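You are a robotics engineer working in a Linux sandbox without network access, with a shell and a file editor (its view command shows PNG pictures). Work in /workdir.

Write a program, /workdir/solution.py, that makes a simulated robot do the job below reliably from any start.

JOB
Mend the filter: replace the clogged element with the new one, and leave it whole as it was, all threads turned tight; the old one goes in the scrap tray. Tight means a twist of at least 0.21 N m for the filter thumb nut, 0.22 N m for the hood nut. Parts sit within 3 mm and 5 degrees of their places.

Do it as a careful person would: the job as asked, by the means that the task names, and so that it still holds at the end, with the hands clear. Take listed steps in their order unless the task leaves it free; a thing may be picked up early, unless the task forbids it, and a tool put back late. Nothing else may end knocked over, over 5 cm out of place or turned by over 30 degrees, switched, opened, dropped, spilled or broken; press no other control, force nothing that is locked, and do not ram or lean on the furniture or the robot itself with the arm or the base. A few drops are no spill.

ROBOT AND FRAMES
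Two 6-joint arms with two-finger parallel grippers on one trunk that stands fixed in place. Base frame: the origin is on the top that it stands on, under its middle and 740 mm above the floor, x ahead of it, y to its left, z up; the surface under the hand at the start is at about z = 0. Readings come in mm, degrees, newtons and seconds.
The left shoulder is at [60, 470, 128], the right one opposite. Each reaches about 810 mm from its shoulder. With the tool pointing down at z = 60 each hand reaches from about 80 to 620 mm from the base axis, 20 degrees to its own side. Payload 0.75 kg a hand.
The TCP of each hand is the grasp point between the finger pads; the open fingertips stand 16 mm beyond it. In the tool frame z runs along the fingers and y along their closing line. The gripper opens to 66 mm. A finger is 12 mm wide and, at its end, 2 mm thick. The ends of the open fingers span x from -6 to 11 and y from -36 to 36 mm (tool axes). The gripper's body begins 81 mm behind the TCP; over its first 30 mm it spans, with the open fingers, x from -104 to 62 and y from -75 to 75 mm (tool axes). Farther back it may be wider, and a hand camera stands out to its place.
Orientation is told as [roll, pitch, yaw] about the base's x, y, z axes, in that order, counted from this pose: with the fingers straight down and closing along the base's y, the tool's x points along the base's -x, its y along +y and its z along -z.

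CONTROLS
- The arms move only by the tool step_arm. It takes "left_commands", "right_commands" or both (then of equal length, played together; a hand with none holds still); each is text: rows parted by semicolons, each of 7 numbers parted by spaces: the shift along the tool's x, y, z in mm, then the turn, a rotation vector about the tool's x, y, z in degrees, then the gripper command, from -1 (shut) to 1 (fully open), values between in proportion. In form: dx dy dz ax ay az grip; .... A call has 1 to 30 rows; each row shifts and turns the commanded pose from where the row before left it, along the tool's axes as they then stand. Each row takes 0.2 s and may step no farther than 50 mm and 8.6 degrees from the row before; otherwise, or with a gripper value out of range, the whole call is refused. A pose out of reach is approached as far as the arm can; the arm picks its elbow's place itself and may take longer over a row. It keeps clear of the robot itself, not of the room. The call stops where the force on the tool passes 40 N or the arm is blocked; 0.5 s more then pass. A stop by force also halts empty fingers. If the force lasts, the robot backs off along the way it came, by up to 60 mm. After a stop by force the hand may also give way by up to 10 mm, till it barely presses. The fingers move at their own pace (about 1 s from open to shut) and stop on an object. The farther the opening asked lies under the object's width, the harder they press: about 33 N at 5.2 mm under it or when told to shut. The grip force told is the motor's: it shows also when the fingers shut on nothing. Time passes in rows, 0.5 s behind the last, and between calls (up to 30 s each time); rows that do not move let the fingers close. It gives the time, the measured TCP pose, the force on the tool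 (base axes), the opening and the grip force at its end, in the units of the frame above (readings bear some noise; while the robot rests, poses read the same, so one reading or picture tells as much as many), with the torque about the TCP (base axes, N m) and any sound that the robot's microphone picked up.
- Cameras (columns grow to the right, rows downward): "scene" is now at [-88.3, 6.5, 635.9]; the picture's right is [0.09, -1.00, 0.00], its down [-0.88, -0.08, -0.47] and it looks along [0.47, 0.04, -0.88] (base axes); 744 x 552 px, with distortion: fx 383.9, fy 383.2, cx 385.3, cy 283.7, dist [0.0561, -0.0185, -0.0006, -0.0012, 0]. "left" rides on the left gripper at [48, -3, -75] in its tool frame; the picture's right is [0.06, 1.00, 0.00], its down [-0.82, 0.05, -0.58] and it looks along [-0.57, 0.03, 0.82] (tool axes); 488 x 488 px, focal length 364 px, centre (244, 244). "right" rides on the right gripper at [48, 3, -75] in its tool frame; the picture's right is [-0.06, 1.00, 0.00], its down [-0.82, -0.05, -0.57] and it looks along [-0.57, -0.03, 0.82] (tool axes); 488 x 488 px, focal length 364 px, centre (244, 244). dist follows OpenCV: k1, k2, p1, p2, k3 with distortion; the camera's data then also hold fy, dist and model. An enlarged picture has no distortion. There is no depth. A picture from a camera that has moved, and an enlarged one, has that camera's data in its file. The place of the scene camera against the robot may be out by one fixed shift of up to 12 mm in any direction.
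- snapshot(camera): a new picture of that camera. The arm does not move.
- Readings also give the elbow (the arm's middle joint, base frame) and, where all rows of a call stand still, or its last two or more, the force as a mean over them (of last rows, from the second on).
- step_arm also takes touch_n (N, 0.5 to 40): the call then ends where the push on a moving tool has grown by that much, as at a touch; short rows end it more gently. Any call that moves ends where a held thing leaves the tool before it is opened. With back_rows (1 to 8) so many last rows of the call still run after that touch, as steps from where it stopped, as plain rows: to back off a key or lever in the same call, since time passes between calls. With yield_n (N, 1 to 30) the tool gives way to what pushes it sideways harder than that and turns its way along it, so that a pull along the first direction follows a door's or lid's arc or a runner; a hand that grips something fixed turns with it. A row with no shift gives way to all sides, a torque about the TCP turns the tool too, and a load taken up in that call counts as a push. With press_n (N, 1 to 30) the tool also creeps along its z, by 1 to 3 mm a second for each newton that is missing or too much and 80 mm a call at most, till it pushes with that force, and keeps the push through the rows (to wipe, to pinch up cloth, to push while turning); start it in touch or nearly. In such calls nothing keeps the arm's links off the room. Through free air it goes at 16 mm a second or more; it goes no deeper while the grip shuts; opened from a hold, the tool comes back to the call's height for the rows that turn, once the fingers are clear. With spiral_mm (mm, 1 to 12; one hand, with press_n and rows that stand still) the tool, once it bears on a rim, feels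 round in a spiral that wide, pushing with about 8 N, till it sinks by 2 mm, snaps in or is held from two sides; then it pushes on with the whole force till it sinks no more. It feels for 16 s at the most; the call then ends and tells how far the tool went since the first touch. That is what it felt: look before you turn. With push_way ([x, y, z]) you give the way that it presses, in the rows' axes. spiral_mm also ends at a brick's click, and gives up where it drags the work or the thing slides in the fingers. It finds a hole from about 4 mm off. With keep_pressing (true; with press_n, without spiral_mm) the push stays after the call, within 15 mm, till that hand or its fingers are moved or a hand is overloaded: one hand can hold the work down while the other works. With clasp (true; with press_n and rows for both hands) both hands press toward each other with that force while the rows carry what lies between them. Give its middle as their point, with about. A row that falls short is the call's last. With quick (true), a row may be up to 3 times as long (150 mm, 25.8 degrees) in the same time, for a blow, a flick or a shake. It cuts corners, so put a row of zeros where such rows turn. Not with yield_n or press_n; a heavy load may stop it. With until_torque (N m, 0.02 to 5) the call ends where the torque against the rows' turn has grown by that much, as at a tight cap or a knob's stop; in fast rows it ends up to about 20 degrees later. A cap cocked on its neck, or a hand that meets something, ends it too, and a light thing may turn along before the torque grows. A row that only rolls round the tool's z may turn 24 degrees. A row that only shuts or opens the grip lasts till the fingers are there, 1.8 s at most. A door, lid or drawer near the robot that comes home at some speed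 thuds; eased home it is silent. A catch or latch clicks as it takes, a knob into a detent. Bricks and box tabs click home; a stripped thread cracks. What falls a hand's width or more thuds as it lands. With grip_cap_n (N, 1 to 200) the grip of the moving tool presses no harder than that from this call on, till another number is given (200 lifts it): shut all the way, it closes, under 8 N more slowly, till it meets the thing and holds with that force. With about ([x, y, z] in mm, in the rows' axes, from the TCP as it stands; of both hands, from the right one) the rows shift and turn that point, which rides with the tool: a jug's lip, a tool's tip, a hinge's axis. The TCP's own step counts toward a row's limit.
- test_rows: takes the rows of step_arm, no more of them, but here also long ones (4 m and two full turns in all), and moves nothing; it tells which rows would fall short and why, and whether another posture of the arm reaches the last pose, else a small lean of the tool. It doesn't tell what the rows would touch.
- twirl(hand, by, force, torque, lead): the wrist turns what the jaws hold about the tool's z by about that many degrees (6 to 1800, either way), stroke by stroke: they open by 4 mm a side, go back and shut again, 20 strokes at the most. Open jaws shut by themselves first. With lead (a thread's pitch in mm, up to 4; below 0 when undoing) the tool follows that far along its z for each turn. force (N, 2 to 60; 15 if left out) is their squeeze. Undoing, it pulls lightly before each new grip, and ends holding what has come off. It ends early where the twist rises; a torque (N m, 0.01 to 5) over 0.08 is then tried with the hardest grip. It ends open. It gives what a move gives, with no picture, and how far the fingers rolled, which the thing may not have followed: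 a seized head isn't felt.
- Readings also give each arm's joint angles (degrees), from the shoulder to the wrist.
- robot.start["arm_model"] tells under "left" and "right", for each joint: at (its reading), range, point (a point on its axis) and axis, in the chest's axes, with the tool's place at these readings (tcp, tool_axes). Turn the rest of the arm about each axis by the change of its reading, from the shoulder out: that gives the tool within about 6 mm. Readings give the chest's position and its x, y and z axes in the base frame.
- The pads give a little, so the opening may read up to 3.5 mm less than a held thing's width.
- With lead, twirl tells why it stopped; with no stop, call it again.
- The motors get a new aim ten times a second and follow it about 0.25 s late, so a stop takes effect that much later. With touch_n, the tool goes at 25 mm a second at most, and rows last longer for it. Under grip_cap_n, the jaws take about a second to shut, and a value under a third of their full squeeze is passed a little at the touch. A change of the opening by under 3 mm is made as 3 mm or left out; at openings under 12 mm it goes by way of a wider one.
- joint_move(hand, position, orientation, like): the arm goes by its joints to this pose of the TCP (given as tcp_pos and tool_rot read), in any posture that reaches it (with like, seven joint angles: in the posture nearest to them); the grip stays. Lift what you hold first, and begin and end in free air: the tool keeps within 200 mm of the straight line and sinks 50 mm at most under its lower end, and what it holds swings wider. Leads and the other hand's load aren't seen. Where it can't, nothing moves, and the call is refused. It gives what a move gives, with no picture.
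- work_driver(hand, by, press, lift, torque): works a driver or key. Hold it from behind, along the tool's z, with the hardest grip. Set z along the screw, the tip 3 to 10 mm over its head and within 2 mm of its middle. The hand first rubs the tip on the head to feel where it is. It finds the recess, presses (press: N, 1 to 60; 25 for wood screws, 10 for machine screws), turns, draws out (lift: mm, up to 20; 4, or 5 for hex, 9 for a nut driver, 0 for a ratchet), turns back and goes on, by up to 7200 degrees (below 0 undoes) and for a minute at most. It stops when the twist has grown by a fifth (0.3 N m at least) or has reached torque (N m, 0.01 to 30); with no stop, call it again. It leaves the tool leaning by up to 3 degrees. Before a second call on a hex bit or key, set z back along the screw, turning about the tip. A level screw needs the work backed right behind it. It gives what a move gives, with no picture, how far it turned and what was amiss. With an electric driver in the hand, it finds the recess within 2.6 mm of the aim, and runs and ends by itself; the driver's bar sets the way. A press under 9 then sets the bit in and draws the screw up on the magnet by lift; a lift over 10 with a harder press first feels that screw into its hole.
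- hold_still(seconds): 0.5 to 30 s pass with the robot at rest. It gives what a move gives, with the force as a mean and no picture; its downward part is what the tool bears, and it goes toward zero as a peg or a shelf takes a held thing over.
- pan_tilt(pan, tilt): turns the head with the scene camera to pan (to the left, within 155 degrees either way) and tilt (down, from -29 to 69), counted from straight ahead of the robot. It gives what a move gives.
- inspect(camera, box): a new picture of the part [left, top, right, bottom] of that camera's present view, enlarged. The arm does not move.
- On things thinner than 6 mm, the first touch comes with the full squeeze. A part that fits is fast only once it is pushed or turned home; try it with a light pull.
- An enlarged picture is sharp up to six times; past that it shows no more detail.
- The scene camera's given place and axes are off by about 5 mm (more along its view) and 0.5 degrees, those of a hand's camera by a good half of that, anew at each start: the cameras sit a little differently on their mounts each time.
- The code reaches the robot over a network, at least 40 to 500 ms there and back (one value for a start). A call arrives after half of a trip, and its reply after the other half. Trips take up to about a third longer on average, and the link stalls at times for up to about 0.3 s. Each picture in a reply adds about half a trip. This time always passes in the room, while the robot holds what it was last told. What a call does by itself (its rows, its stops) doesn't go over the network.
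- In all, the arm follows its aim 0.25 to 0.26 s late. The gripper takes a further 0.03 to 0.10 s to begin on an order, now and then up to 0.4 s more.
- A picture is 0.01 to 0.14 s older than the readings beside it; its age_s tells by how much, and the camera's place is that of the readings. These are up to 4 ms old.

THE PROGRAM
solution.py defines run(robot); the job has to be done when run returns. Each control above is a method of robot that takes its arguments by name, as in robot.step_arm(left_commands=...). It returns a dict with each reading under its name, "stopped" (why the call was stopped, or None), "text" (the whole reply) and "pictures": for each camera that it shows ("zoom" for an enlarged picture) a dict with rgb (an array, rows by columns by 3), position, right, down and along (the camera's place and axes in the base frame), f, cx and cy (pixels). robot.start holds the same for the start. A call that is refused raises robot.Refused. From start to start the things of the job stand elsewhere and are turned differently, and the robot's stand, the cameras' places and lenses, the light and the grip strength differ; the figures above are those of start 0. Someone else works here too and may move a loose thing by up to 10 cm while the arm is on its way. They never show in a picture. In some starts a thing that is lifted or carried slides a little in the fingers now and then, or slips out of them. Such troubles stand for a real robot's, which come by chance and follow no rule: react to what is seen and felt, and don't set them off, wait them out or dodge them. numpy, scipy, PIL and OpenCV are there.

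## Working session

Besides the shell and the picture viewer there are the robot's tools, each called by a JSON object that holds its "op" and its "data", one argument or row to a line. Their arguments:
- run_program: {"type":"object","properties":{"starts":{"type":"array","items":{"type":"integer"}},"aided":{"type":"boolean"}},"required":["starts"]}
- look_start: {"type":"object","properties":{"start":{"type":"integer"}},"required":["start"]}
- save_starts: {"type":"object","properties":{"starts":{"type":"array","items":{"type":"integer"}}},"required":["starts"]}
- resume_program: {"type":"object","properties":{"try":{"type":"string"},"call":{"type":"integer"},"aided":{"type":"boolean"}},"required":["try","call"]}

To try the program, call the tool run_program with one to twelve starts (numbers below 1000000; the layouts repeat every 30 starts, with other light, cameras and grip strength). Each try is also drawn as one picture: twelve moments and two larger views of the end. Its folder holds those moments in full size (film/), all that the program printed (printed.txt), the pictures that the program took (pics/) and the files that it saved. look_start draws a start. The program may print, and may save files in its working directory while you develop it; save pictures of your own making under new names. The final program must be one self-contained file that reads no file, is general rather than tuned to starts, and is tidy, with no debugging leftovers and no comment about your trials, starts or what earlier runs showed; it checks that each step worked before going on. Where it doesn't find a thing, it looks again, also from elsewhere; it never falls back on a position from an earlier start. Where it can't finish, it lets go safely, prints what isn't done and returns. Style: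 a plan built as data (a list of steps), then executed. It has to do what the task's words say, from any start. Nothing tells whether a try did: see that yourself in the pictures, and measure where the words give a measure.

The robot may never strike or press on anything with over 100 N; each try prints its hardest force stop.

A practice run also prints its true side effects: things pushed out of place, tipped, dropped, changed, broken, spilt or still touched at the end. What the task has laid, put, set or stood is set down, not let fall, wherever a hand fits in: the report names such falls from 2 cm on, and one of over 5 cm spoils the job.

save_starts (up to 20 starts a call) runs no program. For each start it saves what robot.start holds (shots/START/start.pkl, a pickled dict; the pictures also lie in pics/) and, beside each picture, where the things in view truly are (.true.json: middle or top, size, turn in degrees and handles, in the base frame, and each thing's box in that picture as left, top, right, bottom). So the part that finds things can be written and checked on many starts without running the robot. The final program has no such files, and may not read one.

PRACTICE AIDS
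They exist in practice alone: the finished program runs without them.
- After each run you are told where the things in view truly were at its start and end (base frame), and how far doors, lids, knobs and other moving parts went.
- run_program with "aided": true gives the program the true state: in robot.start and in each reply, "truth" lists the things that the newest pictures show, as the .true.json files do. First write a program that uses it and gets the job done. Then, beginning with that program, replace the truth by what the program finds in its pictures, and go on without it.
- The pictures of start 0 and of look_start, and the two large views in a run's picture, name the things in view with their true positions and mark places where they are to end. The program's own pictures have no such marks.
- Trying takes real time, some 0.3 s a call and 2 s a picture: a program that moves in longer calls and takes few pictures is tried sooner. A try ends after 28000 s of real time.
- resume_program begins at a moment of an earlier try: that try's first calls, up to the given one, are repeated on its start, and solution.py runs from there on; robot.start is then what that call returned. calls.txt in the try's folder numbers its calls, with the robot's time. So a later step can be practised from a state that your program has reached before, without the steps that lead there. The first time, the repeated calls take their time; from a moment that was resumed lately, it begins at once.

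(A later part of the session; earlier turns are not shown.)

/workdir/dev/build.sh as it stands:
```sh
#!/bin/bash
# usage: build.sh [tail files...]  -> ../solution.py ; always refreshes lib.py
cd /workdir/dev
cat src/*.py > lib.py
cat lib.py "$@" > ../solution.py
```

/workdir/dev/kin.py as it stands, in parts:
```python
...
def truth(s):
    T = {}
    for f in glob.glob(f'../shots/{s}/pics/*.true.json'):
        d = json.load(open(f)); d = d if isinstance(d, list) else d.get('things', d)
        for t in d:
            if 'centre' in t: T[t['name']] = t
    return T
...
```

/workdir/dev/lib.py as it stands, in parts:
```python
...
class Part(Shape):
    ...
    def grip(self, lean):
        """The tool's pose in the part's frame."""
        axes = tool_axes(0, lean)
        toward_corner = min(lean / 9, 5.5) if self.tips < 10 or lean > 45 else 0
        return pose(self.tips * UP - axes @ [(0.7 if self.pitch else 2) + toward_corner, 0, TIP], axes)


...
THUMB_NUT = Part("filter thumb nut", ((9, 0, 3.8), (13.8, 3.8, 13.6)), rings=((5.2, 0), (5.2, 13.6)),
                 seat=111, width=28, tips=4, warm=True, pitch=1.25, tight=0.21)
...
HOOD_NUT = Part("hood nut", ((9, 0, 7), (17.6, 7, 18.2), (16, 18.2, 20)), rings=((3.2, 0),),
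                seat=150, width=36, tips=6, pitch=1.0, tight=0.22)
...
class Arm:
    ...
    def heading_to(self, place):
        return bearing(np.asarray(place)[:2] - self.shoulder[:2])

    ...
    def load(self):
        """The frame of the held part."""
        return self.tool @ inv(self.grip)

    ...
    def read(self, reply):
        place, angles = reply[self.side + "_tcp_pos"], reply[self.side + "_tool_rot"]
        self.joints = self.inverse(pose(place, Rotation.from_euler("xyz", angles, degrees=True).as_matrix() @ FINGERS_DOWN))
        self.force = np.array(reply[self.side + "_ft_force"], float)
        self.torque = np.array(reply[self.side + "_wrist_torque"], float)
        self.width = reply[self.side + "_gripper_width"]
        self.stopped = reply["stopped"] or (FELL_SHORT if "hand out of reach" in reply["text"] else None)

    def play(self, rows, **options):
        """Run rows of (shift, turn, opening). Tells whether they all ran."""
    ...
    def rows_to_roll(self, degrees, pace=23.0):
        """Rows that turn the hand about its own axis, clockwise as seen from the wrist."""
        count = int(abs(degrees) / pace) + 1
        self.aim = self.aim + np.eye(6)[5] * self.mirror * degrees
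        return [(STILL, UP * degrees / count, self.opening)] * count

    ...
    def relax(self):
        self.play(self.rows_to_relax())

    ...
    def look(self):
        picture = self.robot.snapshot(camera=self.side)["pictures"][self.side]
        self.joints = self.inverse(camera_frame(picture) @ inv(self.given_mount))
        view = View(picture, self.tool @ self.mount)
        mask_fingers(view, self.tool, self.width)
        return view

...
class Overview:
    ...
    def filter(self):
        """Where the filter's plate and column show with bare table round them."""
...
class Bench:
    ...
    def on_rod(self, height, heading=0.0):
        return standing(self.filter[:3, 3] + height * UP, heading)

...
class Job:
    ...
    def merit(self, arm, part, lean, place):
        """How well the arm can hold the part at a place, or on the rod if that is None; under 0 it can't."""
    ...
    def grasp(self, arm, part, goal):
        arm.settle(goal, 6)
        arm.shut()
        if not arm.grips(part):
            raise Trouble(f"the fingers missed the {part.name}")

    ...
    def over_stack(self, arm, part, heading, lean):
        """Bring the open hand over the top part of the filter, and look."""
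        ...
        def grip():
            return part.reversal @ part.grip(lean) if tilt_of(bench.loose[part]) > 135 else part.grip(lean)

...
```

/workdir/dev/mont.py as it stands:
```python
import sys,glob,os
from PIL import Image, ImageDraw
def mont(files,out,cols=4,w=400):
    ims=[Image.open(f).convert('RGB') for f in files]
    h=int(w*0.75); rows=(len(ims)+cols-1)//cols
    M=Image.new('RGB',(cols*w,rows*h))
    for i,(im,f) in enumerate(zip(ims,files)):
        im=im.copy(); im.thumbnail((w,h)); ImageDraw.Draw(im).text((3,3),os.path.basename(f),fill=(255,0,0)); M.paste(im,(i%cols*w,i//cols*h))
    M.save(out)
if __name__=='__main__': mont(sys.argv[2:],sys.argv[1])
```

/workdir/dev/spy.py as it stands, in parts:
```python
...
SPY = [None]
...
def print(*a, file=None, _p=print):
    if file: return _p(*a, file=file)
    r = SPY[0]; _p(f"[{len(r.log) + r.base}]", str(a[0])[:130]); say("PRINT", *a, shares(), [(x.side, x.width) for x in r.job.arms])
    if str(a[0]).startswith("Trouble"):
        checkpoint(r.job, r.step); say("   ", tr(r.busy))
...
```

```bash
cd /workdir/runs; grep -n "stopped\|PRINT" 049_start146/log.txt | cut -c1-220; n=$(grep -n "passed its limit" 049_start146/log.txt | head -1 | cut -d: -f1); sed -n "$((n-14)),$((n+8))p" 049_start146/log.txt | cut -c1-220; echo ======; n=$(grep -n "fell short" 049_start148/log.txt | head -1 | cut -d: -f1); sed -n "$((n-12)),$((n+32))p" 049_start148/log.txt | cut -c1-240
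```

```text
96:[312]     stopped: stopped in row 12 (left hand): the held thing left the tool; the commanded pose is now the measured one
97:[312] PRINT Trouble: the left arm was stopped (stopped in row 12 (left hand): the held thing left the tool; the commanded pose is now the measured one). [] [('right', 65.8), ('left', 7.2)]
201:[770]     stopped: stopped in row 2 (right hand): the force on the tool passed its limit at 40 N (the readings are from after the stop); the commanded pose is now the measured one
223:[849] PRINT The filter is mended. [] [('right', 58.0), ('left', 66.1)]
[703]   cal right 0.35 [0. 0. 0.] [  0.6  -0.3  -0.1  -2.   -1.1  -2.2 -12.9  -1.3  -1.5]
[724]   feel False F [0.2 1.6 4.5] tw -0.01 load [210.7 -53.1  49.5]
[727]   load [0.84] lean 20 slid [-1.6 -0.  -0.6] [ 0.2  0.1 -0. ] w 26.7 at [212.  -52.3  59.8] true [220.0, -51.0] z59.0 tilt 0 yaw -93.0
[727]   cal right 0.71 [-0.6 -0.9 -0.3] [  0.7  -0.3  -0.   -2.   -1.1  -2.2 -12.6  -2.   -1.4]
[736]   feel True F [-1.1  0.9 18.1] tw 0.08 load [210.8 -50.9  21.1]
[741]   cal right 0.80 [-0.1  0.  -0.5] [  0.7  -0.3  -0.   -2.   -1.1  -2.2 -12.5  -2.   -1.4]
[741]   top filter hood [0.84] z 20.0 true [220.0, -50.0] z20.0 tilt 0 yaw -94.0
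[741] == put_on hood nut t 1321.4
[745]   part [0.84] [ 230.5 -207.5    0.1]  true [239.0, -205.0] z0.0 tilt 0 yaw 72.0
[749]   part [0.82] [ 230.7 -207.9    0.5]  true [239.0, -205.0] z0.0 tilt 0 yaw 72.0
[756]   grasp right w 33.9 miss [ 0.2  0.4 -0.1]
[759]   load [0.93] lean 0 slid [ 0.3 -0.   0. ] [-0.1 -0.6 -0. ] w 33.9 at [ 231.4 -207.9   21.1] true [240.0, -205.0] z21.0 tilt 0 yaw 72.0
[766]   load [0.87] lean 0 slid [ 0.4 -0.  -0.1] [-0.  -0.4 -0. ] w 33.9 at [210.1 -51.1 167.5] true [221.0, -48.0] z166.0 tilt 1 yaw -123.0
[766]   cal right 0.81 [ 2.  -0.4  0.2] [  0.7  -0.3   0.   -2.   -1.1  -2.1 -11.2  -1.9  -1.3]
[770]     stopped: stopped in row 2 (right hand): the force on the tool passed its limit at 40 N (the readings are from after the stop); the commanded pose is now the measured one
[770]   feel True F [-0.6 -3.  -5.1] tw 0.04 load [212.5 -54.1 157.9]
[774]   feel True F [ -4.9 -14.1 -23.7] tw -0.10 load [212.3 -54.4 157.2]
[779]   cal right 0.72 [ 0.3  1.7 -0.6] [  0.7  -0.3   0.1  -2.1  -1.2  -2.1 -10.9  -0.4  -0.9]
[779]   top hood nut [0.85] z 155.3 true [220.0, -50.0] z155.0 tilt 0 yaw -68.0
[779] == tighten hood nut t 1381.3
[784]   cal right 0.76 [-1.4 -0.6  0.4] [  0.7  -0.3   0.2  -2.   -1.1  -2.1 -11.9  -0.9  -0.3]
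[784]   top hood nut [0.86] z 155.3 true [220.0, -50.0] z155.0 tilt 0 yaw -68.0
[790]   grasp right w 34.2 miss [-0.   0.6  0.7]
======
[522]   cal left 0.84 [ 0.4  0.1 -0. ] [-0.5 -0.7  0.6  1.1  1.8  0.6 23.3  0.7  1.2]
[542]   feel True F [  5.5 -11.4  19.4] tw -0.01 load [285.5   1.3  82.5]
[547]   cal left 0.81 [-0.4  0.1 -0.4] [-0.5 -0.6  0.6  1.2  1.8  0.6 23.1  0.9  1. ]
[547]   top charcoal cartridge [0.86] z 82.0 true [270.0, 0.0] z82.0 tilt 0 yaw -139.0
[549] == put_on clamp disc t 922.9
[553]     !! MOVED clamp disc [79.0, 133.0, 5.0] -> [37.0, 77.0, 5.0] tilt 0
[553] PRINT Trouble: the clamp disc is not where it was. [0.01] [('right', 65.7), ('left', 66.0)]
[553]     true [37.0, 77.0] z0.0 tilt 0 yaw -33.0
[562]   tray 1.00 [221.1 167.3] old true [210.0, 162.0] z0.0 tilt 0 yaw -72.0
[563]   on rod? clamp disc [0.25] None true [37.0, 77.0] z0.0 tilt 0 yaw -33.0
[575]   on table scene [0.92, 0.83, 0.79, 0.78, 0.76, 0.34, 0.31, 0.31, 0.31] {'filter thumb nut': [121.0, 61.0, -2.0], 'hood nut': [348.0, 167.0, 2.0], 'clogged element': [216.0, 166.0, 7.0], 'filter hood': [474.0, 596.0, 1.0], 'clamp disc
[575]   survey {'hood nut': ([348.0, 167.0, 2.0], 0), 'filter hood': ([474.0, 596.0, 1.0], 0), 'filter thumb nut': ([121.0, 61.0, -2.0], 0), 'clogged element': ([216.0, 166.0, 7.0], 0), 'clamp disc': ([50.0, 80.0, -2.0], 0)} tray [221.1 167
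[577] PRINT Trouble: the left arm was stopped (a row fell short). [] [('right', 65.7), ('left', 66.0)]
[577]     true [37.0, 77.0] z0.0 tilt 0 yaw -33.0
[586]   tray 1.00 [221.1 167.2] old true [210.0, 162.0] z0.0 tilt 0 yaw -72.0
[598]   on table scene [0.94, 0.82, 0.78, 0.77, 0.76, 0.35, 0.31, 0.3, 0.3] {'filter thumb nut': [121.0, 61.0, -2.0], 'hood nut': [349.0, 167.0, 1.0], 'clamp disc': [50.0, 80.0, -2.0], 'filter hood': [473.0, 596.0, 2.0], 'clogged element': 
[598]   survey {'hood nut': ([349.0, 167.0, 1.0], 0), 'filter hood': ([473.0, 596.0, 2.0], 0), 'filter thumb nut': ([121.0, 61.0, -2.0], 0), 'clogged element': ([217.0, 166.0, 6.0], 0), 'clamp disc': ([50.0, 80.0, -2.0], 0)} tray [221.1 167
[602]   part [0.85] [52.7 82.3 -1.1]  true [37.0, 77.0] z0.0 tilt 0 yaw -33.0
[604] PRINT Trouble: the left arm was stopped (a row fell short). [] [('right', 65.7), ('left', 62.1)]
[604]     true [37.0, 77.0] z0.0 tilt 0 yaw -33.0
[614]   tray 1.00 [221.1 163.9] old true [210.0, 162.0] z0.0 tilt 0 yaw -72.0
[625]   on table scene [0.96, 0.85, 0.83, 0.72, 0.38, 0.34, 0.3, 0.27, 0.26] {'filter thumb nut': [123.0, 59.0, -1.0], 'clamp disc': [51.0, 78.0, -2.0], 'hood nut': [350.0, 165.0, 2.0], 'clogged element': [218.0, 164.0, 7.0]}
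[625]   survey {'hood nut': ([350.0, 165.0, 2.0], 0), 'filter hood': ([473.0, 596.0, 2.0], 0), 'filter thumb nut': ([123.0, 59.0, -1.0], 0), 'clogged element': ([218.0, 164.0, 7.0], 0), 'clamp disc': ([51.0, 78.0, -2.0], 0)} tray [221.1 163
[629]   part [0.93] [49.8 76.7 -0.5]  true [37.0, 77.0] z0.0 tilt 0 yaw -33.0
[633]   part [0.93] [49.8 76.2 -0.3]  true [37.0, 77.0] z0.0 tilt 0 yaw -33.0
[636]   grasp right w 38.7 miss [-0.5  0.  -1.3]
[639]   load [0.9] lean 0 slid [-2.3  0.1  1.7] [ 0.1 -1.4  0. ] w 38.7 at [55.6 85.6 21.6] true [43.0, 86.0] z23.0 tilt 0 yaw -33.0
[645]   load [0.95] lean 0 slid [-2.3  0.   1.8] [ 0.3 -1.5  0. ] w 38.7 at [284.1   3.2 172. ] true [271.0, 1.0] z172.0 tilt 1 yaw -60.0
[645]   cal right 0.87 [1.1 0.2 0.9] [-0.3 -0.7  0.5  2.5  0.3  1.4 21.  -0.7 -0.2]
[660]   feel True F [ 3.   7.5 18.3] tw -0.01 load [284.3   2.4 102.4]
[665]   cal right 0.74 [-0.1  0.4  0.5] [-0.3 -0.8  0.6  2.5  0.4  1.4 20.9 -0.   0.2]
[665]   top clamp disc [0.82] z 102.0 true [270.0, -1.0] z102.0 tilt 0 yaw -60.0
[666] == put_on filter thumb nut t 1109.9
[672]   part [0.96] [122.8  62.8  -2. ]  true [108.0, 58.0] z0.0 tilt 0 yaw 97.0
[676]   part [0.96] [123.5  62.8  -1.5]  true [108.0, 58.0] z0.0 tilt 0 yaw 97.0
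[680]   grasp left w 26.1 miss [-0.2 -0.7 -0.6]
[683]   load [1.0] lean 0 slid [-2.4 -0.2 -0.5] [ 0.1  0.9 -0. ] w 26.1 at [122.7  63.1  21.1] true [107.0, 58.0] z22.0 tilt 1 yaw 96.0
[689]   load [0.94] lean 0 slid [-2.4 -0.2 -0.5] [ 0.2  1.1 -0. ] w 26.1 at [286.    4.1 165.7] true [270.0, 0.0] z165.0 tilt 1 yaw -44.0
[689]   cal left 0.74 [-1.2 -0.4  0.4] [-0.4 -0.6  0.6  1.1  1.8  0.6 22.3  0.6  1.2]
[704]   feel True F [ 2.1 -7.6 18.7] tw 0.04 load [283.5   3.1 119.6]
[707]   feel True F [ -5.5  16.5 -26.7] tw -0.00 load [282.3   2.5 118. ]
[711]   cal left 0.76 [ 0.4 -0.9  0.3] [-0.4 -0.6  0.6  1.1  1.9  0.6 22.8 -0.3  1.7]
[711]   top filter thumb nut [0.88] z 117.6 true [270.0, 0.0] z118.0 tilt 0 yaw 10.0
[712] == tighten filter thumb nut t 1189.6
[717]   cal left 0.76 [ 1.1  1.3 -0.6] [-0.5 -0.6  0.6  1.1  1.9  0.6 23.4  0.8  1. ]
```

View /tmp/m146.png

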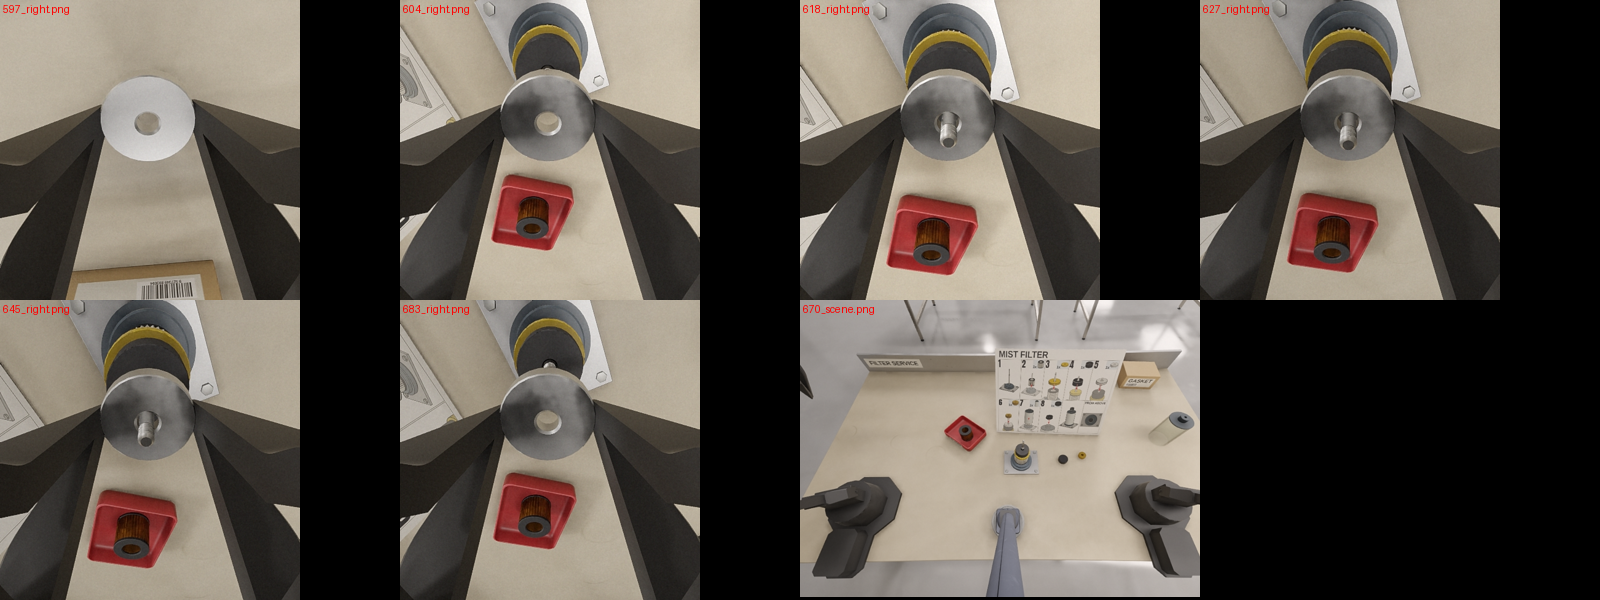

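```bash
cd /workdir/runs && python3 ../dev/mont.py /tmp/m148.png 048_start148/pics/{937,945,971,984,1016,1041}_left.png 048_start148/pics/1009_scene.png 048_start148/pics/1010_zoom.png; python3 - <<'E'
import json,numpy as np
np.set_printoptions(precision=1,suppress=True)
for f in ['048_start146/pics/%d_right.json'%k for k in (604,618,627,645,683,701)]+['048_start148/pics/%d_left.json'%k for k in (945,971,984,1016)]:
    j=json.load(open(f)); print(f,j['position'],j['along'])
E
sed -n '860,900p' 048_start148/calls.txt | awk '{printf "%s %s %s; ",$1,$2,$4}'
```

```text
048_start146/pics/604_right.json [203.5, -91.7, 264.8] [0.2091, 0.4959, -0.8428]
048_start146/pics/618_right.json [204.8, -90.7, 224.3] [0.2112, 0.4884, -0.8466]
048_start146/pics/627_right.json [204.2, -91.8, 222.2] [0.2198, 0.4976, -0.839]
048_start146/pics/645_right.json [203.2, -92.0, 223.8] [0.2213, 0.508, -0.8325]
048_start146/pics/683_right.json [205.8, -88.7, 262.5] [0.2165, 0.4971, -0.8402]
048_start146/pics/701_right.json [203.6, -91.6, 233.9] [0.2207, 0.4879, -0.8446]
048_start148/pics/945_left.json [224.9, 71.4, 343.3] [0.4281, -0.8076, -0.4056]
048_start148/pics/971_left.json [224.4, 73.0, 235.5] [0.4223, -0.8077, -0.4116]
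048_start148/pics/984_left.json [225.4, 74.0, 231.6] [0.426, -0.8086, -0.4057]
048_start148/pics/1016_left.json [225.7, 71.9, 345.5] [0.4325, -0.8003, -0.4154]
860 1490.1 step_arm; 861 1496.6 step_arm; 862 1498.2 step_arm; 863 1499.0 step_arm; 864 1499.1 snapshot; 865 1500.5 step_arm; 866 1502.9 step_arm; 867 1503.7 step_arm; 868 1503.7 snapshot; 869 1505.9 step_arm; 870 1506.7 step_arm; 871 1507.5 step_arm; 872 1508.2 step_arm; 873 1509.0 step_arm; 874 1510.6 step_arm; 875 1512.5 step_arm; 876 1513.3 step_arm; 877 1513.4 snapshot; 878 1516.0 step_arm; 879 1522.7 step_arm; 880 1529.2 step_arm; 881 1530.0 step_arm; 882 1531.6 step_arm; 883 1532.4 step_arm; 884 1532.5 snapshot; 885 1534.6 step_arm; 886 1535.4 step_arm; 887 1536.2 step_arm; 888 1537.0 step_arm; 889 1537.9 step_arm; 890 1538.9 step_arm; 891 1539.9 step_arm; 892 1541.0 step_arm; 893 1542.0 step_arm; 894 1543.0 step_arm; 895 1543.9 step_arm; 896 1545.0 step_arm; 897 1545.9 step_arm; 898 1546.9 step_arm; 899 1547.9 step_arm; 900 1548.9 step_arm; 
```

View /tmp/m148.png

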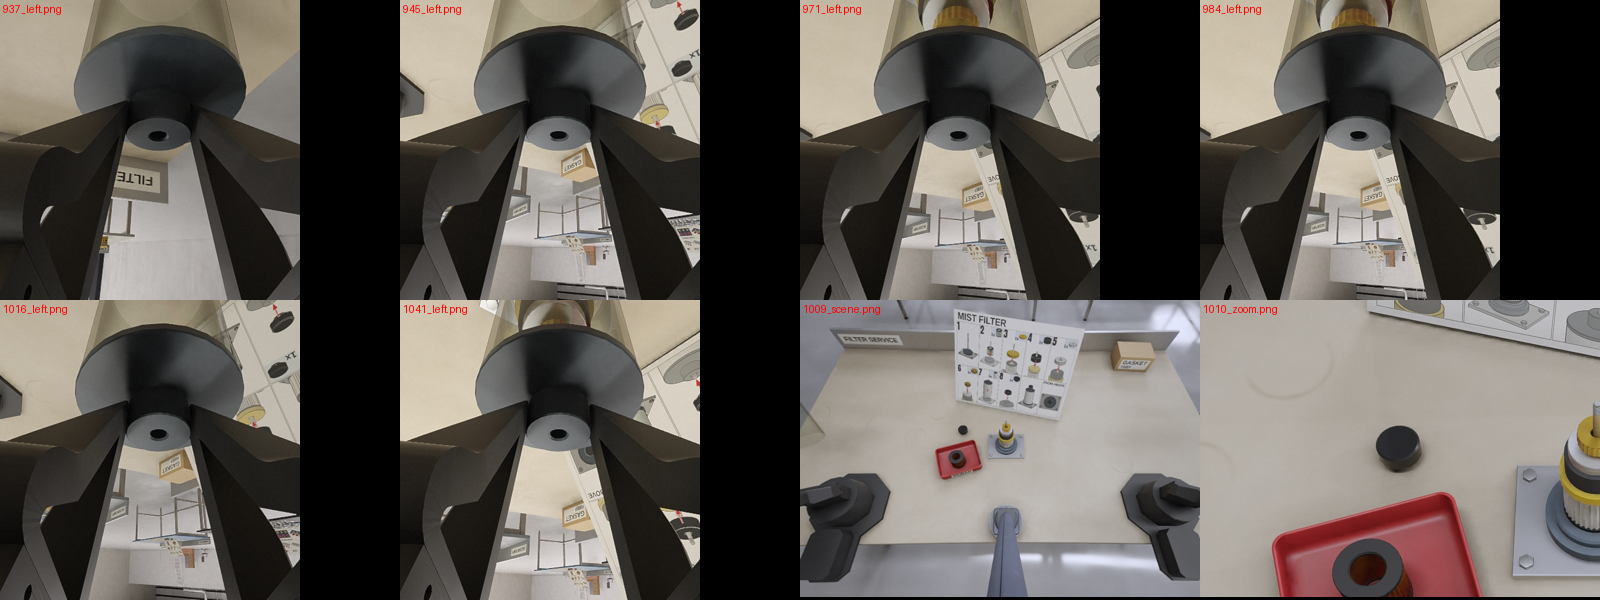

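```bash
cd /workdir/runs && python3 - <<'E'
import pickle,glob,numpy as np
np.set_printoptions(precision=1,suppress=True)
fs=sorted(glob.glob('04[0-9]_start*/log.pkl'))+sorted(glob.glob('03[6-9]_start*/log.pkl'))
print(len(fs))
one=[];big=[]
for f in fs:
    L=pickle.load(open(f,'rb'))
    for i,(n,k,r) in enumerate(L):
        if n!='step_arm': continue
        side='left' if 'left_commands' in k else 'right'
        rows=k[side+'_commands'].split(';')
        F=np.array(r[side+'_ft_force'])
        if len(rows)==1:
            one.append(np.linalg.norm(F))
            if np.linalg.norm(F)>26: big.append((f[:12],i+1,F,np.array(r[side+'_tcp_pos']),r[side+'_gripper_width']))
one=np.array(one); print(len(one),np.percentile(one,[50,90,99,99.5,99.9,100]))
for t in (20,22,24,26,28,30,35): print(t,(one>t).sum())
for b in big[:60]: print(*b)
E
```

```text
54
12362 [ 7.4 17.  25.5 26.9 31.7 38.5]
20 636
22 385
24 209
26 93
28 45
30 17
35 6
049_start148 77 [ 10.4 -26.1   6. ] [263.6  -4.9 168.7] 58.2
049_start148 79 [ 10.3 -24.    6.3] [261.6  -5.9 172.7] 58.2
049_start148 80 [  9.5 -24.6   6.2] [262.8  -6.5 172.9] 58.2
049_start148 94 [ 11.4 -25.5   6.5] [263.3  -5.9 171.4] 57.6
049_start148 519 [  9.8 -23.6   6.2] [266.  -10.4 188. ] 43.5
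049_start148 524 [-8.7 24.1 -8.7] [265.1  -8.3 184.4] 43.5
049_start148 549 [-9.3 23.7 -8.8] [268.6  -7.5 186. ] 66.0
049_start148 647 [12.7 29.1  7.2] [269.4   4.3 175.8] 38.7
049_start148 663 [ -9.6 -23.2  -7.9] [269.1   2.9 158. ] 62.7
049_start148 860 [ 10.4 -23.5   7.8] [264.3  -6.1 189.2] 34.8
036_start72/ 59 [ 9.3 23.8  4.9] [270.8  -0.3 169.5] 57.8
036_start72/ 73 [10.  25.5  7.4] [271.7   1.  169.4] 57.8
036_start72/ 74 [10.  25.1  6. ] [271.4   1.2 170.7] 57.8
036_start72/ 94 [ 9.8 24.5  5.7] [270.9   0.4 170.7] 58.2
036_start72/ 95 [ 9.8 23.6  5.8] [270.8   0.1 171.8] 58.2
036_start72/ 478 [12.  24.5  6.7] [271.6   3.6 176.5] 52.5
036_start72/ 571 [10.9 24.7  4.5] [273.8   4.3 177.8] 38.7
036_start72/ 590 [ -9.6 -23.4  -9.1] [271.4   1.3 186.8] 62.7
036_start72/ 611 [12.  25.5  7.2] [273.3   0.2 186.1] 26.6
036_start72/ 612 [12.2 25.8  5.4] [272.3   0.6 185.4] 26.6
036_start72/ 617 [11.4 24.9  6.2] [268.6   0.8 175.3] 26.6
036_start72/ 800 [11.  25.1  6.5] [266.9   0.2 182.8] 34.2
036_start88/ 53 [ 11.1 -26.    5.6] [264.2  -9.6 165.9] 58.0
036_start88/ 54 [ 10.2 -25.9   6.6] [263.3 -10.  169.6] 58.0
036_start88/ 56 [  9.6 -26.    5.7] [264.   -8.2 169.3] 58.0
036_start88/ 74 [ 10.5 -26.6   6.2] [265.3 -10.6 169.8] 58.0
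036_start88/ 75 [ 10.7 -25.8   6.4] [264.7  -9.5 171.6] 58.0
036_start88/ 108 [  9.4 -24.2   6.1] [264.4  -8.4 172.6] 58.0
036_start88/ 111 [ 10.  -24.2   5.3] [264.5  -8.6 173. ] 58.0
036_start88/ 530 [-9.  23.2 -8.9] [265.5  -8.4 184. ] 44.4
036_start88/ 571 [ 11.7 -28.    7.6] [265.3 -11.7 187.2] 38.3
036_start88/ 614 [-9.8 22.4 -9.4] [264.8  -5.3 183.9] 26.4
036_start88/ 789 [ 11.9 -26.1   7. ] [260.9  -7.8 179.5] 66.1
036_start88/ 963 [  9.5 -24.    6.6] [263.7  -4.5 181.6] 34.5
036_start88/ 976 [ -9.   22.8 -10.1] [261.8  -7.1 203.9] 66.1
036_start88/ 982 [ 11.1 -24.    6.5] [264.7  -8.6 174.8] 66.1
036_start88/ 984 [ 10.2 -26.7   6.2] [263.   -9.1 175.7] 66.1
036_start88/ 986 [ 10.9 -24.9   7. ] [263.8  -7.8 175.4] 66.1
036_start90/ 48 [ 10.8 -23.2   5.9] [267.1  -6.6 168.6] 66.0
036_start90/ 82 [  9.9 -24.    5.7] [267.1  -7.  172.1] 58.1
036_start90/ 524 [ 10.1 -23.9   7.5] [266.4  -8.5 188.6] 44.6
036_start90/ 823 [  9.7 -23.    7.3] [264.3  -9.1 190. ] 34.6
036_start90/ 824 [  9.4 -24.1   6.9] [266.3  -8.4 187.2] 34.6
036_start99/ 750 [ 13.9 -26.5  -6.2] [214.2  -0.6 178.1] 26.6
036_start99/ 751 [ 13.8 -24.2 -10.6] [213.8   0.6 177.7] 26.9
038_start102 45 [10.1 25.   6. ] [270.   -0.2 170.1] 66.0
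038_start102 58 [10.3 23.3  5.6] [268.9   0.2 170. ] 57.9
038_start102 60 [ 9.5 24.6  5.7] [269.3  -0.4 171.6] 57.9
038_start102 75 [10.  23.2  6.2] [269.5  -0.  172.3] 58.2
038_start102 82 [11.2 25.3  6. ] [270.1   0.5 172.6] 58.1
038_start102 83 [11.  24.   6.7] [269.6  -0.  174.9] 58.1
038_start102 90 [11.4 24.   6.1] [269.7   0.8 174.8] 57.9
038_start102 434 [10.9 25.8  7.1] [268.7   1.8 184. ] 52.3
038_start102 435 [10.4 26.1  8.5] [270.6   1.8 184.5] 52.3
038_start102 488 [11.9 26.5  7.6] [270.8   2.7 187.9] 44.5
038_start102 532 [-10.  -22.3  -9.6] [269.2   2.5 185. ] 38.1
038_start108 703 [ -6.4 -28.5  -5.9] [169.2 -52.5 142.4] 52.8
038_start108 704 [ -7.7 -30.9  -3.1] [169.2 -52.5 142.4] 52.8
038_start108 705 [-10.5 -36.3   1.9] [169.2 -52.4 142.3] 52.8
038_start108 707 [ -8.5 -27.6  -3.7] [169.1 -52.2 136.1] 52.8
```

```bash
cd /workdir/runs && for d in 03[6-9]_start* 04[0-9]_start*; do [ -f $d/log.txt ] && grep -H "passed its limit" $d/log.txt | grep -v PRINT | cut -c1-90; done | head -40; ls -d 03[6-9]_start* 04[0-9]_start* | wc -l
```

```text
036_start99/log.txt:[752]     stopped: stopped in row 1 (left hand): the force on the tool
039_start114/log.txt:[948]     stopped: stopped in row 1 (right hand): the force on the to
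039_start114/log.txt:[1068]     stopped: stopped in row 1 (right hand): the force on the t
043_start137/log.txt:[929]     stopped: stopped in row 2 (right hand): the force on the to
049_start146/log.txt:[770]     stopped: stopped in row 2 (right hand): the force on the to
79
```

```bash
cd /workdir/runs && python3 - <<'E'
import glob,re
for f in sorted(glob.glob('03[6-9]_start*/log.txt'))+sorted(glob.glob('049_start*/log.txt')):
    t=open(f).read()
    out=[]
    for nut in ('filter thumb nut','hood nut'):
        i=t.rfind('== put_on '+nut); j=t.find('== tighten '+nut,i)
        if i<0 or j<0: continue
        k=t.find('==',j+5)
        loads=re.findall(r'load .*true .* yaw (-?[\d.]+)',t[i:j]); tops=re.findall(r'top %s .*z([\d.]+) tilt.* yaw (-?[\d.]+)'%nut,t[j:k]); du=re.findall(r'draw_up ([\d.]+) of \((?:np.float64\()?([\d.]+)',t[j:k])
        out.append(f"{nut[:6]} eng {loads[-1] if loads else None:>7} first {tops[0] if tops else None} end {tops[-1] if tops else None} du {[(a,b[:4]) for a,b in du]}")
    print(f[:12],' | '.join(out))
E
```

```text
036_start72/ filter eng   148.0 first ('118.0', '-162.0') end ('111.0', '5.0') du [('0.36', '0.35')] | hood n eng  -124.0 first ('155.0', '-71.0') end ('150.0', '-19.0') du [('0.40', '0.36')]
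036_start74/ filter eng  -174.0 first ('118.0', '-109.0') end ('111.0', '56.0') du [('0.41', '0.40')]
036_start77/ filter eng   164.0 first ('118.0', '-142.0') end ('111.0', '25.0') du [('0.45', '0.39')] | hood n eng   -70.0 first ('155.0', '-13.0') end ('150.0', '33.0') du [('0.41', '0.36')]
036_start79/ filter eng   127.0 first ('118.0', '-178.0') end ('111.0', '-9.0') du [('0.36', '0.35')] | hood n eng  -145.0 first ('155.0', '-91.0') end ('150.0', '-45.0') du [('0.46', '0.39')]
036_start82/ filter eng   152.0 first ('118.0', '-152.0') end ('111.0', '14.0') du [('0.41', '0.37')] | hood n eng  -147.0 first ('155.0', '-92.0') end ('150.0', '-45.0') du [('0.46', '0.37')]
036_start84/ 
036_start85/ filter eng   174.0 first ('118.0', '-129.0') end ('111.0', '36.0') du [('0.42', '0.35')] | hood n eng  -124.0 first ('155.0', '-70.0') end ('150.0', '-22.0') du [('0.45', '0.38')]
036_start88/ filter eng   160.0 first ('118.0', '-145.0') end ('111.0', '22.0') du [('0.40', '0.36')] | hood n eng  -135.0 first ('155.0', '-82.0') end ('150.0', '121.0') du [('0.37', '0.36')]
036_start90/ filter eng   165.0 first ('118.0', '-142.0') end ('111.0', '23.0') du [('0.37', '0.36')] | hood n eng  -130.0 first ('155.0', '-66.0') end ('150.0', '-17.0') du [('0.39', '0.37')]
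036_start93/ filter eng   162.0 first ('118.0', '-148.0') end ('111.0', '18.0') du [('0.41', '0.35')] | hood n eng  -150.0 first ('155.0', '-97.0') end ('150.0', '-48.0') du [('0.40', '0.38')]
036_start96/ filter eng   157.0 first ('118.0', '-148.0') end ('111.0', '21.0') du [('0.35', '0.32')] | hood n eng  -142.0 first ('155.0', '-87.0') end ('150.0', '-78.0') du [('0.44', '0.40')]
036_start99/ filter eng   156.0 first ('118.0', '-149.0') end ('111.0', '17.0') du [('0.43', '0.39')] | hood n eng  -130.0 first ('155.0', '-73.0') end ('150.0', '-25.0') du [('0.44', '0.40')]
037_start74/ hood n eng  -127.0 first ('155.0', '-75.0') end ('150.0', '-29.0') du [('0.53', '0.45')]
038_start100 
038_start101 
038_start102 filter eng   165.0 first ('118.0', '-137.0') end ('111.0', '30.0') du [('0.36', '0.35')]
038_start103 
038_start104 filter eng   177.0 first ('118.0', '-140.0') end ('111.0', '28.0') du [('0.35', '0.32')]
038_start105 
038_start106 
038_start107 
038_start108 filter eng  -177.0 first ('118.0', '-121.0') end ('111.0', '49.0') du [('0.40', '0.37')] | hood n eng    36.0 first ('155.0', '90.0') end ('150.0', '141.0') du [('0.40', '0.39')]
038_start109 filter eng  -154.0 first ('118.0', '-97.0') end ('111.0', '68.0') du [('0.37', '0.34')] | hood n eng   -93.0 first ('155.0', '-36.0') end ('150.0', '13.0') du [('0.38', '0.36')]
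038_start110 
038_start111 filter eng   170.0 first ('118.0', '-136.0') end ('111.0', '32.0') du [('0.44', '0.40')] | hood n eng  -130.0 first ('155.0', '-76.0') end ('150.0', '-29.0') du [('0.45', '0.44')]
039_start112 filter eng   156.0 first ('118.0', '-151.0') end ('111.0', '19.0') du [('0.41', '0.35')] | hood n eng  -180.0 first ('155.0', '-123.0') end ('150.0', '-77.0') du [('0.45', '0.36')]
039_start113 filter eng  -170.0 first ('118.0', '-108.0') end ('111.0', '63.0') du [('0.36', '0.33')]
039_start114 filter eng    77.0 first ('111.0', '106.0') end ('111.0', '97.0') du []
039_start115 
039_start116 
039_start117 
039_start118 
039_start119 filter eng    76.0 first ('118.0', '128.0') end ('111.0', '-68.0') du [('0.42', '0.37')]
039_start120 filter eng   165.0 first ('118.0', '-143.0') end ('111.0', '24.0') du [('0.36', '0.36')]
039_start121 
049_start146 filter eng  -108.0 first ('118.0', '-60.0') end ('111.0', '109.0') du [('0.39', '0.37')] | hood n eng  -123.0 first ('155.0', '-68.0') end ('150.0', '-36.0') du [('0.42', '0.41')]
049_start148 filter eng   -44.0 first ('118.0', '10.0') end ('111.0', '179.0') du [('0.36', '0.35')] | hood n eng  -126.0 first ('155.0', '-75.0') end ('150.0', '-25.0') du [('0.43', '0.42')]
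```

```bash
cd /workdir/runs && python3 - <<'E'
import pickle,numpy as np
np.set_printoptions(precision=2,suppress=True,linewidth=200)
L=pickle.load(open('049_start146/log.pkl','rb'))
last=None
for i,(n,k,r) in enumerate(L):
    if n!='step_arm': continue
    side='left' if 'left_commands' in k else 'right'
    rows=np.array([[float(v) for v in x.split()] for x in k[side+'_commands'].split(';')])
    roll=rows[:,5].sum()
    if (abs(roll-2.5)<1e-3 or 'until_torque' in k or roll<-200) and (i>815 or i<70):
        print(i+1,side,f"roll {roll:7.1f} q6 {r[side+'_joint angles'][-1]:7.1f} yaw {r[side+'_tool_rot'][2]:7.1f} tq",np.array(r[side+'_wrist_torque']),r[side+'_gripper_width'],(r['stopped'] or '')[:90])
E
ls /workdir/dev; ls /workdir
```

```text
47 right roll  -305.0 q6  -151.1 yaw  -141.0 tq [-0.2  -0.03  0.  ] 34.2 
52 right roll  -304.6 q6  -150.6 yaw  -141.5 tq [ 0.   -0.25 -0.07] 34.8 
61 right roll  -305.1 q6  -150.4 yaw  -141.7 tq [-0.09  0.   -0.03] 34.8 
67 right roll  -304.9 q6  -150.8 yaw  -141.3 tq [-0.17 -0.15  0.  ] 34.8 
821 right roll   147.5 q6    -3.5 yaw    71.3 tq [0.37 0.24 0.05] 34.8 
822 right roll   142.5 q6   139.1 yaw   -71.4 tq [-0.25  0.38  0.07] 34.8 
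823 right roll  -289.9 q6  -149.8 yaw  -142.6 tq [ 0.1  -0.14  0.01] 57.7 
827 right roll   147.5 q6    -1.5 yaw    69.1 tq [-0.12  0.22  0.09] 34.8 
828 right roll   142.5 q6   140.9 yaw   -73.4 tq [-0.26  0.12  0.1 ] 34.5 
829 right roll  -289.8 q6  -147.6 yaw  -144.8 tq [-0.13  0.04 -0.03] 57.7 
835 right roll   147.5 q6  -123.9 yaw  -168.2 tq [ 0.42 -0.11 -0.35] 34.2 stopped in row 7 (right hand): the torque grew by the amount asked; the commanded pose is 
836 right roll     2.5 q6  -124.0 yaw  -168.2 tq [ 0.47 -0.01  0.27] 34.2 
837 right roll     2.5 q6  -121.9 yaw  -170.3 tq [0.36 0.13 0.38] 34.2 
838 right roll     2.5 q6  -119.4 yaw  -172.7 tq [0.35 0.03 0.42] 34.2 
V.pkl
V2.pkl
VF.pkl
a1.py
a10.py
a2.py
a3.py
a4.py
a5.py
a6.py
a7.py
a8.py
a9.py
b1.py
b2.py
b3.py
b4.py
baf.py
base0.py
bias.py
build.sh
c1.py
c2.py
c3.py
clamp.py
clamp2.py
clamp3.py
clean_048.py
cov.py
dbg.py
drop.py
drops.sh
e1.py
ed.py
f1.py
f2.py
fall.py
fall2.py
falsely.py
feas.py
fit0.py
g1.py
g2.py
g3.py
kin.py
layouts.py
lib.py
lib0.py
m.png
mont.py
off.py
probe.py
res.py
s1.py
s2.py
s3.py
s4.py
s5.py
seen.py
slides.py
slips.py
spy.py
src
src_029
src_036
src_039
src_042
src_048
st.py
steps.py
t.py
t1.py
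tint.py
tr.sh
tries.py
vis0.py
x1.py
x2.py
x3.py
x4.py
x5.py
x6.py
x6lib.py
x7.py
x8.py
x9.py
dev
pics
runs
shots
solution.py
start0
```

```bash
cd /workdir/runs && grep "== " 049_start146/log.txt | tail -5; grep "== " 049_start148/log.txt | tail -5; ls 049_start146/ck* | tr '\n' ' '; echo; n=$(grep -n "== put_on hood nut" 036_start88/log.txt | tail -1 | cut -d: -f1); sed -n "$n,\$p" 036_start88/log.txt | cut -c1-170
cd /workdir/dev && cat > twist.py <<'E'
def probe(job, nut, sign):
    bench = job.bench
    arm = max(job.arms, key=lambda arm: job.merit(arm, nut, 0, None))
    heading = arm.heading_to(bench.filter[:3, 3])
    job.over_stack(arm, nut, heading, 0)
    job.grasp(arm, nut, bench.on_rod(bench.stack[nut], heading) @ nut.grip(0))
    arm.relax()
    q0 = arm.joints[5]
    def show(tag):
        arm.look(); print(f"{tag} wrist {abs(arm.joints[5]-q0):5.1f} twist {arm.twist:5.2f} nut yaw", SPY[0].truth.get(nut.name, {}).get("yaw"), nut.name in SPY[0].fresh)
    show("start")
    for k in range(8):
        arm.play(arm.rows_to_roll(1.0)); show("cw ")
    arm.relax()
    for k in range(16):
        arm.play(arm.rows_to_roll(-1.0 if k < 10 else -4.0)); show("ccw")
LIMIT = 0
E
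echo
```

```text
[611] == tighten filter thumb nut t 1052.8
[680] == put_on filter hood t 1235.6
[741] == put_on hood nut t 1321.4
[779] == tighten hood nut t 1381.3
[843] == withdraw None t 1546.5
[712] == tighten filter thumb nut t 1189.6
[777] == put_on filter hood t 1382.7
[838] == put_on hood nut t 1469.7
[876] == tighten hood nut t 1531.8
[960] == withdraw None t 1722.0
049_start146/ck0.pkl 049_start146/ck104.pkl 049_start146/ck136.pkl 049_start146/ck213.pkl 049_start146/ck240.pkl 049_start146/ck270.pkl 049_start146/ck299.pkl 049_start146/ck312.pkl 049_start146/ck361.pkl 049_start146/ck38.pkl 049_start146/ck425.pkl 049_start146/ck474.pkl 049_start146/ck531.pkl 049_start146/ck572.pkl 049_start146/ck611.pkl 049_start146/ck680.pkl 049_start146/ck741.pkl 049_start146/ck779.pkl 049_start146/ck843.pkl 
[939] == put_on hood nut t 1598.6
[943]   part [0.77] [321.  164.6   1.4] true [334.0, 158.0] z0.0 tilt 0 yaw 139.0
[947]   part [0.81] [321.9 164.3   1.2] true [334.0, 158.0] z0.0 tilt 0 yaw 139.0
[951]   grasp left w 34.5 miss [-0.  -0.4  0.6]
[954]   load [0.9] slid [ 1.1 -0.1 -0.3] [-0.2  0.4  0. ] w 34.5 at [322.6 163.9  22.8] true [336.0, 158.0] z21.0 tilt 0 yaw 138.0
[960]   load [0.88] slid [ 1.1 -0.1 -0.4] [-0.3  0.4  0. ] w 34.5 at [255.    6.6 166.7] true [270.0, 0.0] z166.0 tilt 1 yaw -135.0
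[960]   cal left 0.72 [ 2.  -3.   0.6] [-1.1 -0.8  0.8  1.1  1.5  0.5 -7.3 -0.5  0.7]
[965]   feel True F [ 11.4 -23.1   9.4] tw -0.03 load [258.9   3.7 157.9]
[969]   feel True F [ -9.9  23.7 -14.3] tw -0.03 load [259.1   2.7 157.1]
[973]   cal left 0.81 [ 1.8  0.9 -0.2] [-1.1 -0.8  0.8  1.   1.5  0.6 -6.1  0.1  0.6]
[973]   top hood nut [0.8] z 155.3 true [270.0, 0.0] z155.0 tilt 0 yaw -82.0
[973] == tighten hood nut t 1658.3
[978]   cal left 0.83 [-2.6  1.9 -0.7] [-1.1 -0.8  0.9  1.   1.6  0.6 -7.9  1.9  0.4]
[978]   top hood nut [0.79] z 155.3 true [270.0, 0.0] z155.0 tilt 0 yaw -82.0
[992]   grasp left w 33.9 miss [-0.2 -0.4  0.2]
[999]   grasp left w 34.8 miss [-0.2 -0.8  0.8]
[1008]   grasp left w 34.5 miss [-0.1 -0.2  0.6]
[1019]   grasp left w 34.2 miss [-0.3  0.1 -1.6]
[1026]   grasp left w 33.9 miss [ 0.2 -0.6 -2.2]
[1045]   grasp left w 33.3 miss [-0.4 -0.7 -3.6]
[1053]   grasp left w 34.2 miss [-0.5 -0.7 -0.4]
[1057]   draw_up 0.37 of (np.float64(0.36138691807136725),) q6 -72
[1063]   cal left 0.78 [1.4 0.6 0.2] [-1.1 -0.7  0.9  1.   1.6  0.6 -6.9  2.1  0.9]
[1063]   top hood nut [0.85] z 150.0 true [270.0, 0.0] z150.0 tilt 0 yaw 121.0
[1063] == withdraw None t 1859.0
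[1067]   tray 1.00 [194.1 164.1] old true [209.0, 163.0] z0.0 tilt 0 yaw -72.0
[1069]   on table scene [0.77, 0.22] {'clogged element': [196.0, 161.0, 4.0]}
[1069]   survey {'clogged element': ([196.0, 161.0, 4.0], 0)} tray [194.1 164.1] leaflet [419.6   3. ]
[1069] PRINT The filter is mended. [] [('right', 65.8), ('left', 58.0)]
```

```bash
cd /workdir/dev && cat > res.py <<'E'
RESUME = ("/workdir/runs/049_start146", 843)
AFTER = lambda job: probe(job, HOOD_NUT, 1)
E
./build.sh spy.py twist.py res.py
```

```text
(no output)
```

{"op": "resume_program", "data": {
  "try": "049_start146",
  "call": 843,
  "aided": true
}}

```text
start 146: the program ran to its end; ended at 1583 s after 60 calls; force stops 1, the hardest at 40 N; side effects: mist knob is still touched; picture: runs/050_start146/film.png
truly, at the start (base frame, mm): new element middle [110.0, -205.0, 23.0], turned 3.0 degrees; baffle disc middle [220.0, -50.0, 78.0], turned -90.0 degrees; charcoal cartridge middle [220.0, -50.0, 92.0], turned -90.0 degrees; filter hood middle [220.0, -50.0, 85.0], turned -90.0 degrees; hood nut middle [220.0, -50.0, 160.0], turned -90.0 degrees; clogged element middle [220.0, -50.0, 51.0], turned -90.0 degrees; scrap tray top [346.0, 173.0, 4.0], turned -128.0 degrees; filter leaflet middle [445.0, -168.0, 133.0], turned -93.0 degrees; scrap tray middle [346.0, 173.0, 15.0], turned -128.0 degrees
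truly, at the end (base frame, mm): new element middle [220.0, -49.0, 51.0], turned -85.0 degrees; baffle disc middle [221.0, -49.0, 78.0], turned -120.0 degrees; charcoal cartridge middle [220.0, -50.0, 92.0], turned -95.0 degrees; filter hood middle [220.0, -50.0, 85.0], turned -94.0 degrees; hood nut middle [220.0, -50.0, 160.0], turned -8.0 degrees; clogged element middle [343.0, 164.0, 27.0], turned -40.0 degrees; filter leaflet middle [445.0, -168.0, 133.0], turned -93.0 degrees; scrap tray middle [348.0, 172.0, 15.0], turned -128.0 degrees
[854] start wrist   0.2 twist -0.00 nut yaw
[856] cw  wrist   0.1 twist  0.21 nut yaw
[858] cw  wrist   0.1 twist  0.45 nut yaw
[860] cw  wrist   0.9 twist  0.52 nut yaw
[862] cw  wrist   2.0 twist  0.51 nut yaw
[864] cw  wrist   3.0 twist  0.57 nut yaw
[866] cw  wrist   4.0 twist  0.55 nut yaw
[868] cw  wrist   4.7 twist  0.60 nut yaw
[870] cw  wrist   5.6 twist  0.58 nut yaw
[873] ccw wrist   5.7 twist -0.25 nut yaw
[875] ccw wrist   5.4 twist -0.52 nut yaw
[877] ccw wrist   4.7 twist -0.50 nut yaw
[879] ccw wrist   3.4 twist -0.49 nut yaw
[881] ccw wrist   2.6 twist -0.46 nut yaw
[883] ccw wrist   1.3 twist -0.40 nut yaw
[885] ccw wrist   0.3 twist -0.41 nut yaw
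[887] ccw wrist   0.8 twist -0.37 nut yaw
[889] ccw wrist   1.9 twist -0.40 nut yaw
[891] ccw wrist   2.9 twist -0.37 nut yaw
[893] ccw wrist   7.0 twist -0.26 nut yaw
[895] ccw wrist  11.6 twist -0.16 nut yaw
[897] ccw wrist  15.8 twist -0.13 nut yaw
[899] ccw wrist  20.0 twist -0.07 nut yaw
[901] ccw wrist  23.9 twist -0.09 nut yaw
[903] ccw wrist  27.9 twist -0.06 nut yaw
[903] The filter is mended.
```

```bash
cd /workdir/dev && grep -A1 "nut yaw" ../runs/050_start146/log.txt | cut -c1-80 | head -30; cat > res.py <<'E'
RESUME = ("/workdir/runs/049_start148", 777)
AFTER = lambda job: probe(job, THUMB_NUT, 1)
E
python3 - <<'E'
s=open('twist.py').read()
s=s.replace('''nut yaw", SPY[0].truth.get(nut.name, {}).get("yaw"), nut.name in SPY[0].fresh)''','''nut yaw {SPY[0].truth.get(nut.name, {}).get('yaw')} {nut.name in SPY[0].fresh}")''').replace("for k in range(8):","for k in range(0):").replace("-1.0 if k < 10 else -4.0","-1.0 if k < 8 else -4.0")
open('twist.py','w').write(s)
E
./build.sh spy.py twist.py res.py
```

```text
[854] PRINT start wrist   0.2 twist -0.00 nut yaw -36.0 True [] [('right', 33.9)
[856] PRINT cw  wrist   0.1 twist  0.21 nut yaw -36.0 True [] [('right', 33.9), 
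[858] PRINT cw  wrist   0.1 twist  0.45 nut yaw -36.0 True [] [('right', 33.9), 
[860] PRINT cw  wrist   0.9 twist  0.52 nut yaw -37.0 True [] [('right', 33.9), 
[862] PRINT cw  wrist   2.0 twist  0.51 nut yaw -38.0 True [] [('right', 33.9), 
[864] PRINT cw  wrist   3.0 twist  0.57 nut yaw -39.0 True [] [('right', 33.9), 
[866] PRINT cw  wrist   4.0 twist  0.55 nut yaw -40.0 True [] [('right', 33.9), 
[868] PRINT cw  wrist   4.7 twist  0.60 nut yaw -40.0 True [] [('right', 33.9), 
[870] PRINT cw  wrist   5.6 twist  0.58 nut yaw -41.0 True [] [('right', 33.9), 
[873] PRINT ccw wrist   5.7 twist -0.25 nut yaw -41.0 True [] [('right', 33.9), 
[875] PRINT ccw wrist   5.4 twist -0.52 nut yaw -41.0 True [] [('right', 33.9), 
[877] PRINT ccw wrist   4.7 twist -0.50 nut yaw -40.0 True [] [('right', 33.9), 
[879] PRINT ccw wrist   3.4 twist -0.49 nut yaw -39.0 True [] [('right', 33.9), 
[881] PRINT ccw wrist   2.6 twist -0.46 nut yaw -38.0 True [] [('right', 33.9), 
[883] PRINT ccw wrist   1.3 twist -0.40 nut yaw -37.0 True [] [('right', 33.9), 
[885] PRINT ccw wrist   0.3 twist -0.41 nut yaw -36.0 True [] [('right', 33.9), 
[887] PRINT ccw wrist   0.8 twist -0.37 nut yaw -35.0 True [] [('right', 33.9), 
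[889] PRINT ccw wrist   1.9 twist -0.40 nut yaw -34.0 True [] [('right', 33.9), 
[891] PRINT ccw wrist   2.9 twist -0.37 nut yaw -33.0 True [] [('right', 33.9), 
[893] PRINT ccw wrist   7.0 twist -0.26 nut yaw -29.0 True [] [('right', 33.9), 
[895] PRINT ccw wrist  11.6 twist -0.16 nut yaw -24.0 True [] [('right', 33.9), 
[897] PRINT ccw wrist  15.8 twist -0.13 nut yaw -20.0 True [] [('right', 33.9), 
[899] PRINT ccw wrist  20.0 twist -0.07 nut yaw -16.0 True [] [('right', 33.9), 
[901] PRINT ccw wrist  23.9 twist -0.09 nut yaw -12.0 True [] [('right', 33.9), 
[903] PRINT ccw wrist  27.9 twist -0.06 nut yaw -8.0 True [] [('right', 33.9), (
[903] PRINT The filter is mended. [] [('right', 33.9), ('left', 66.1)]
```

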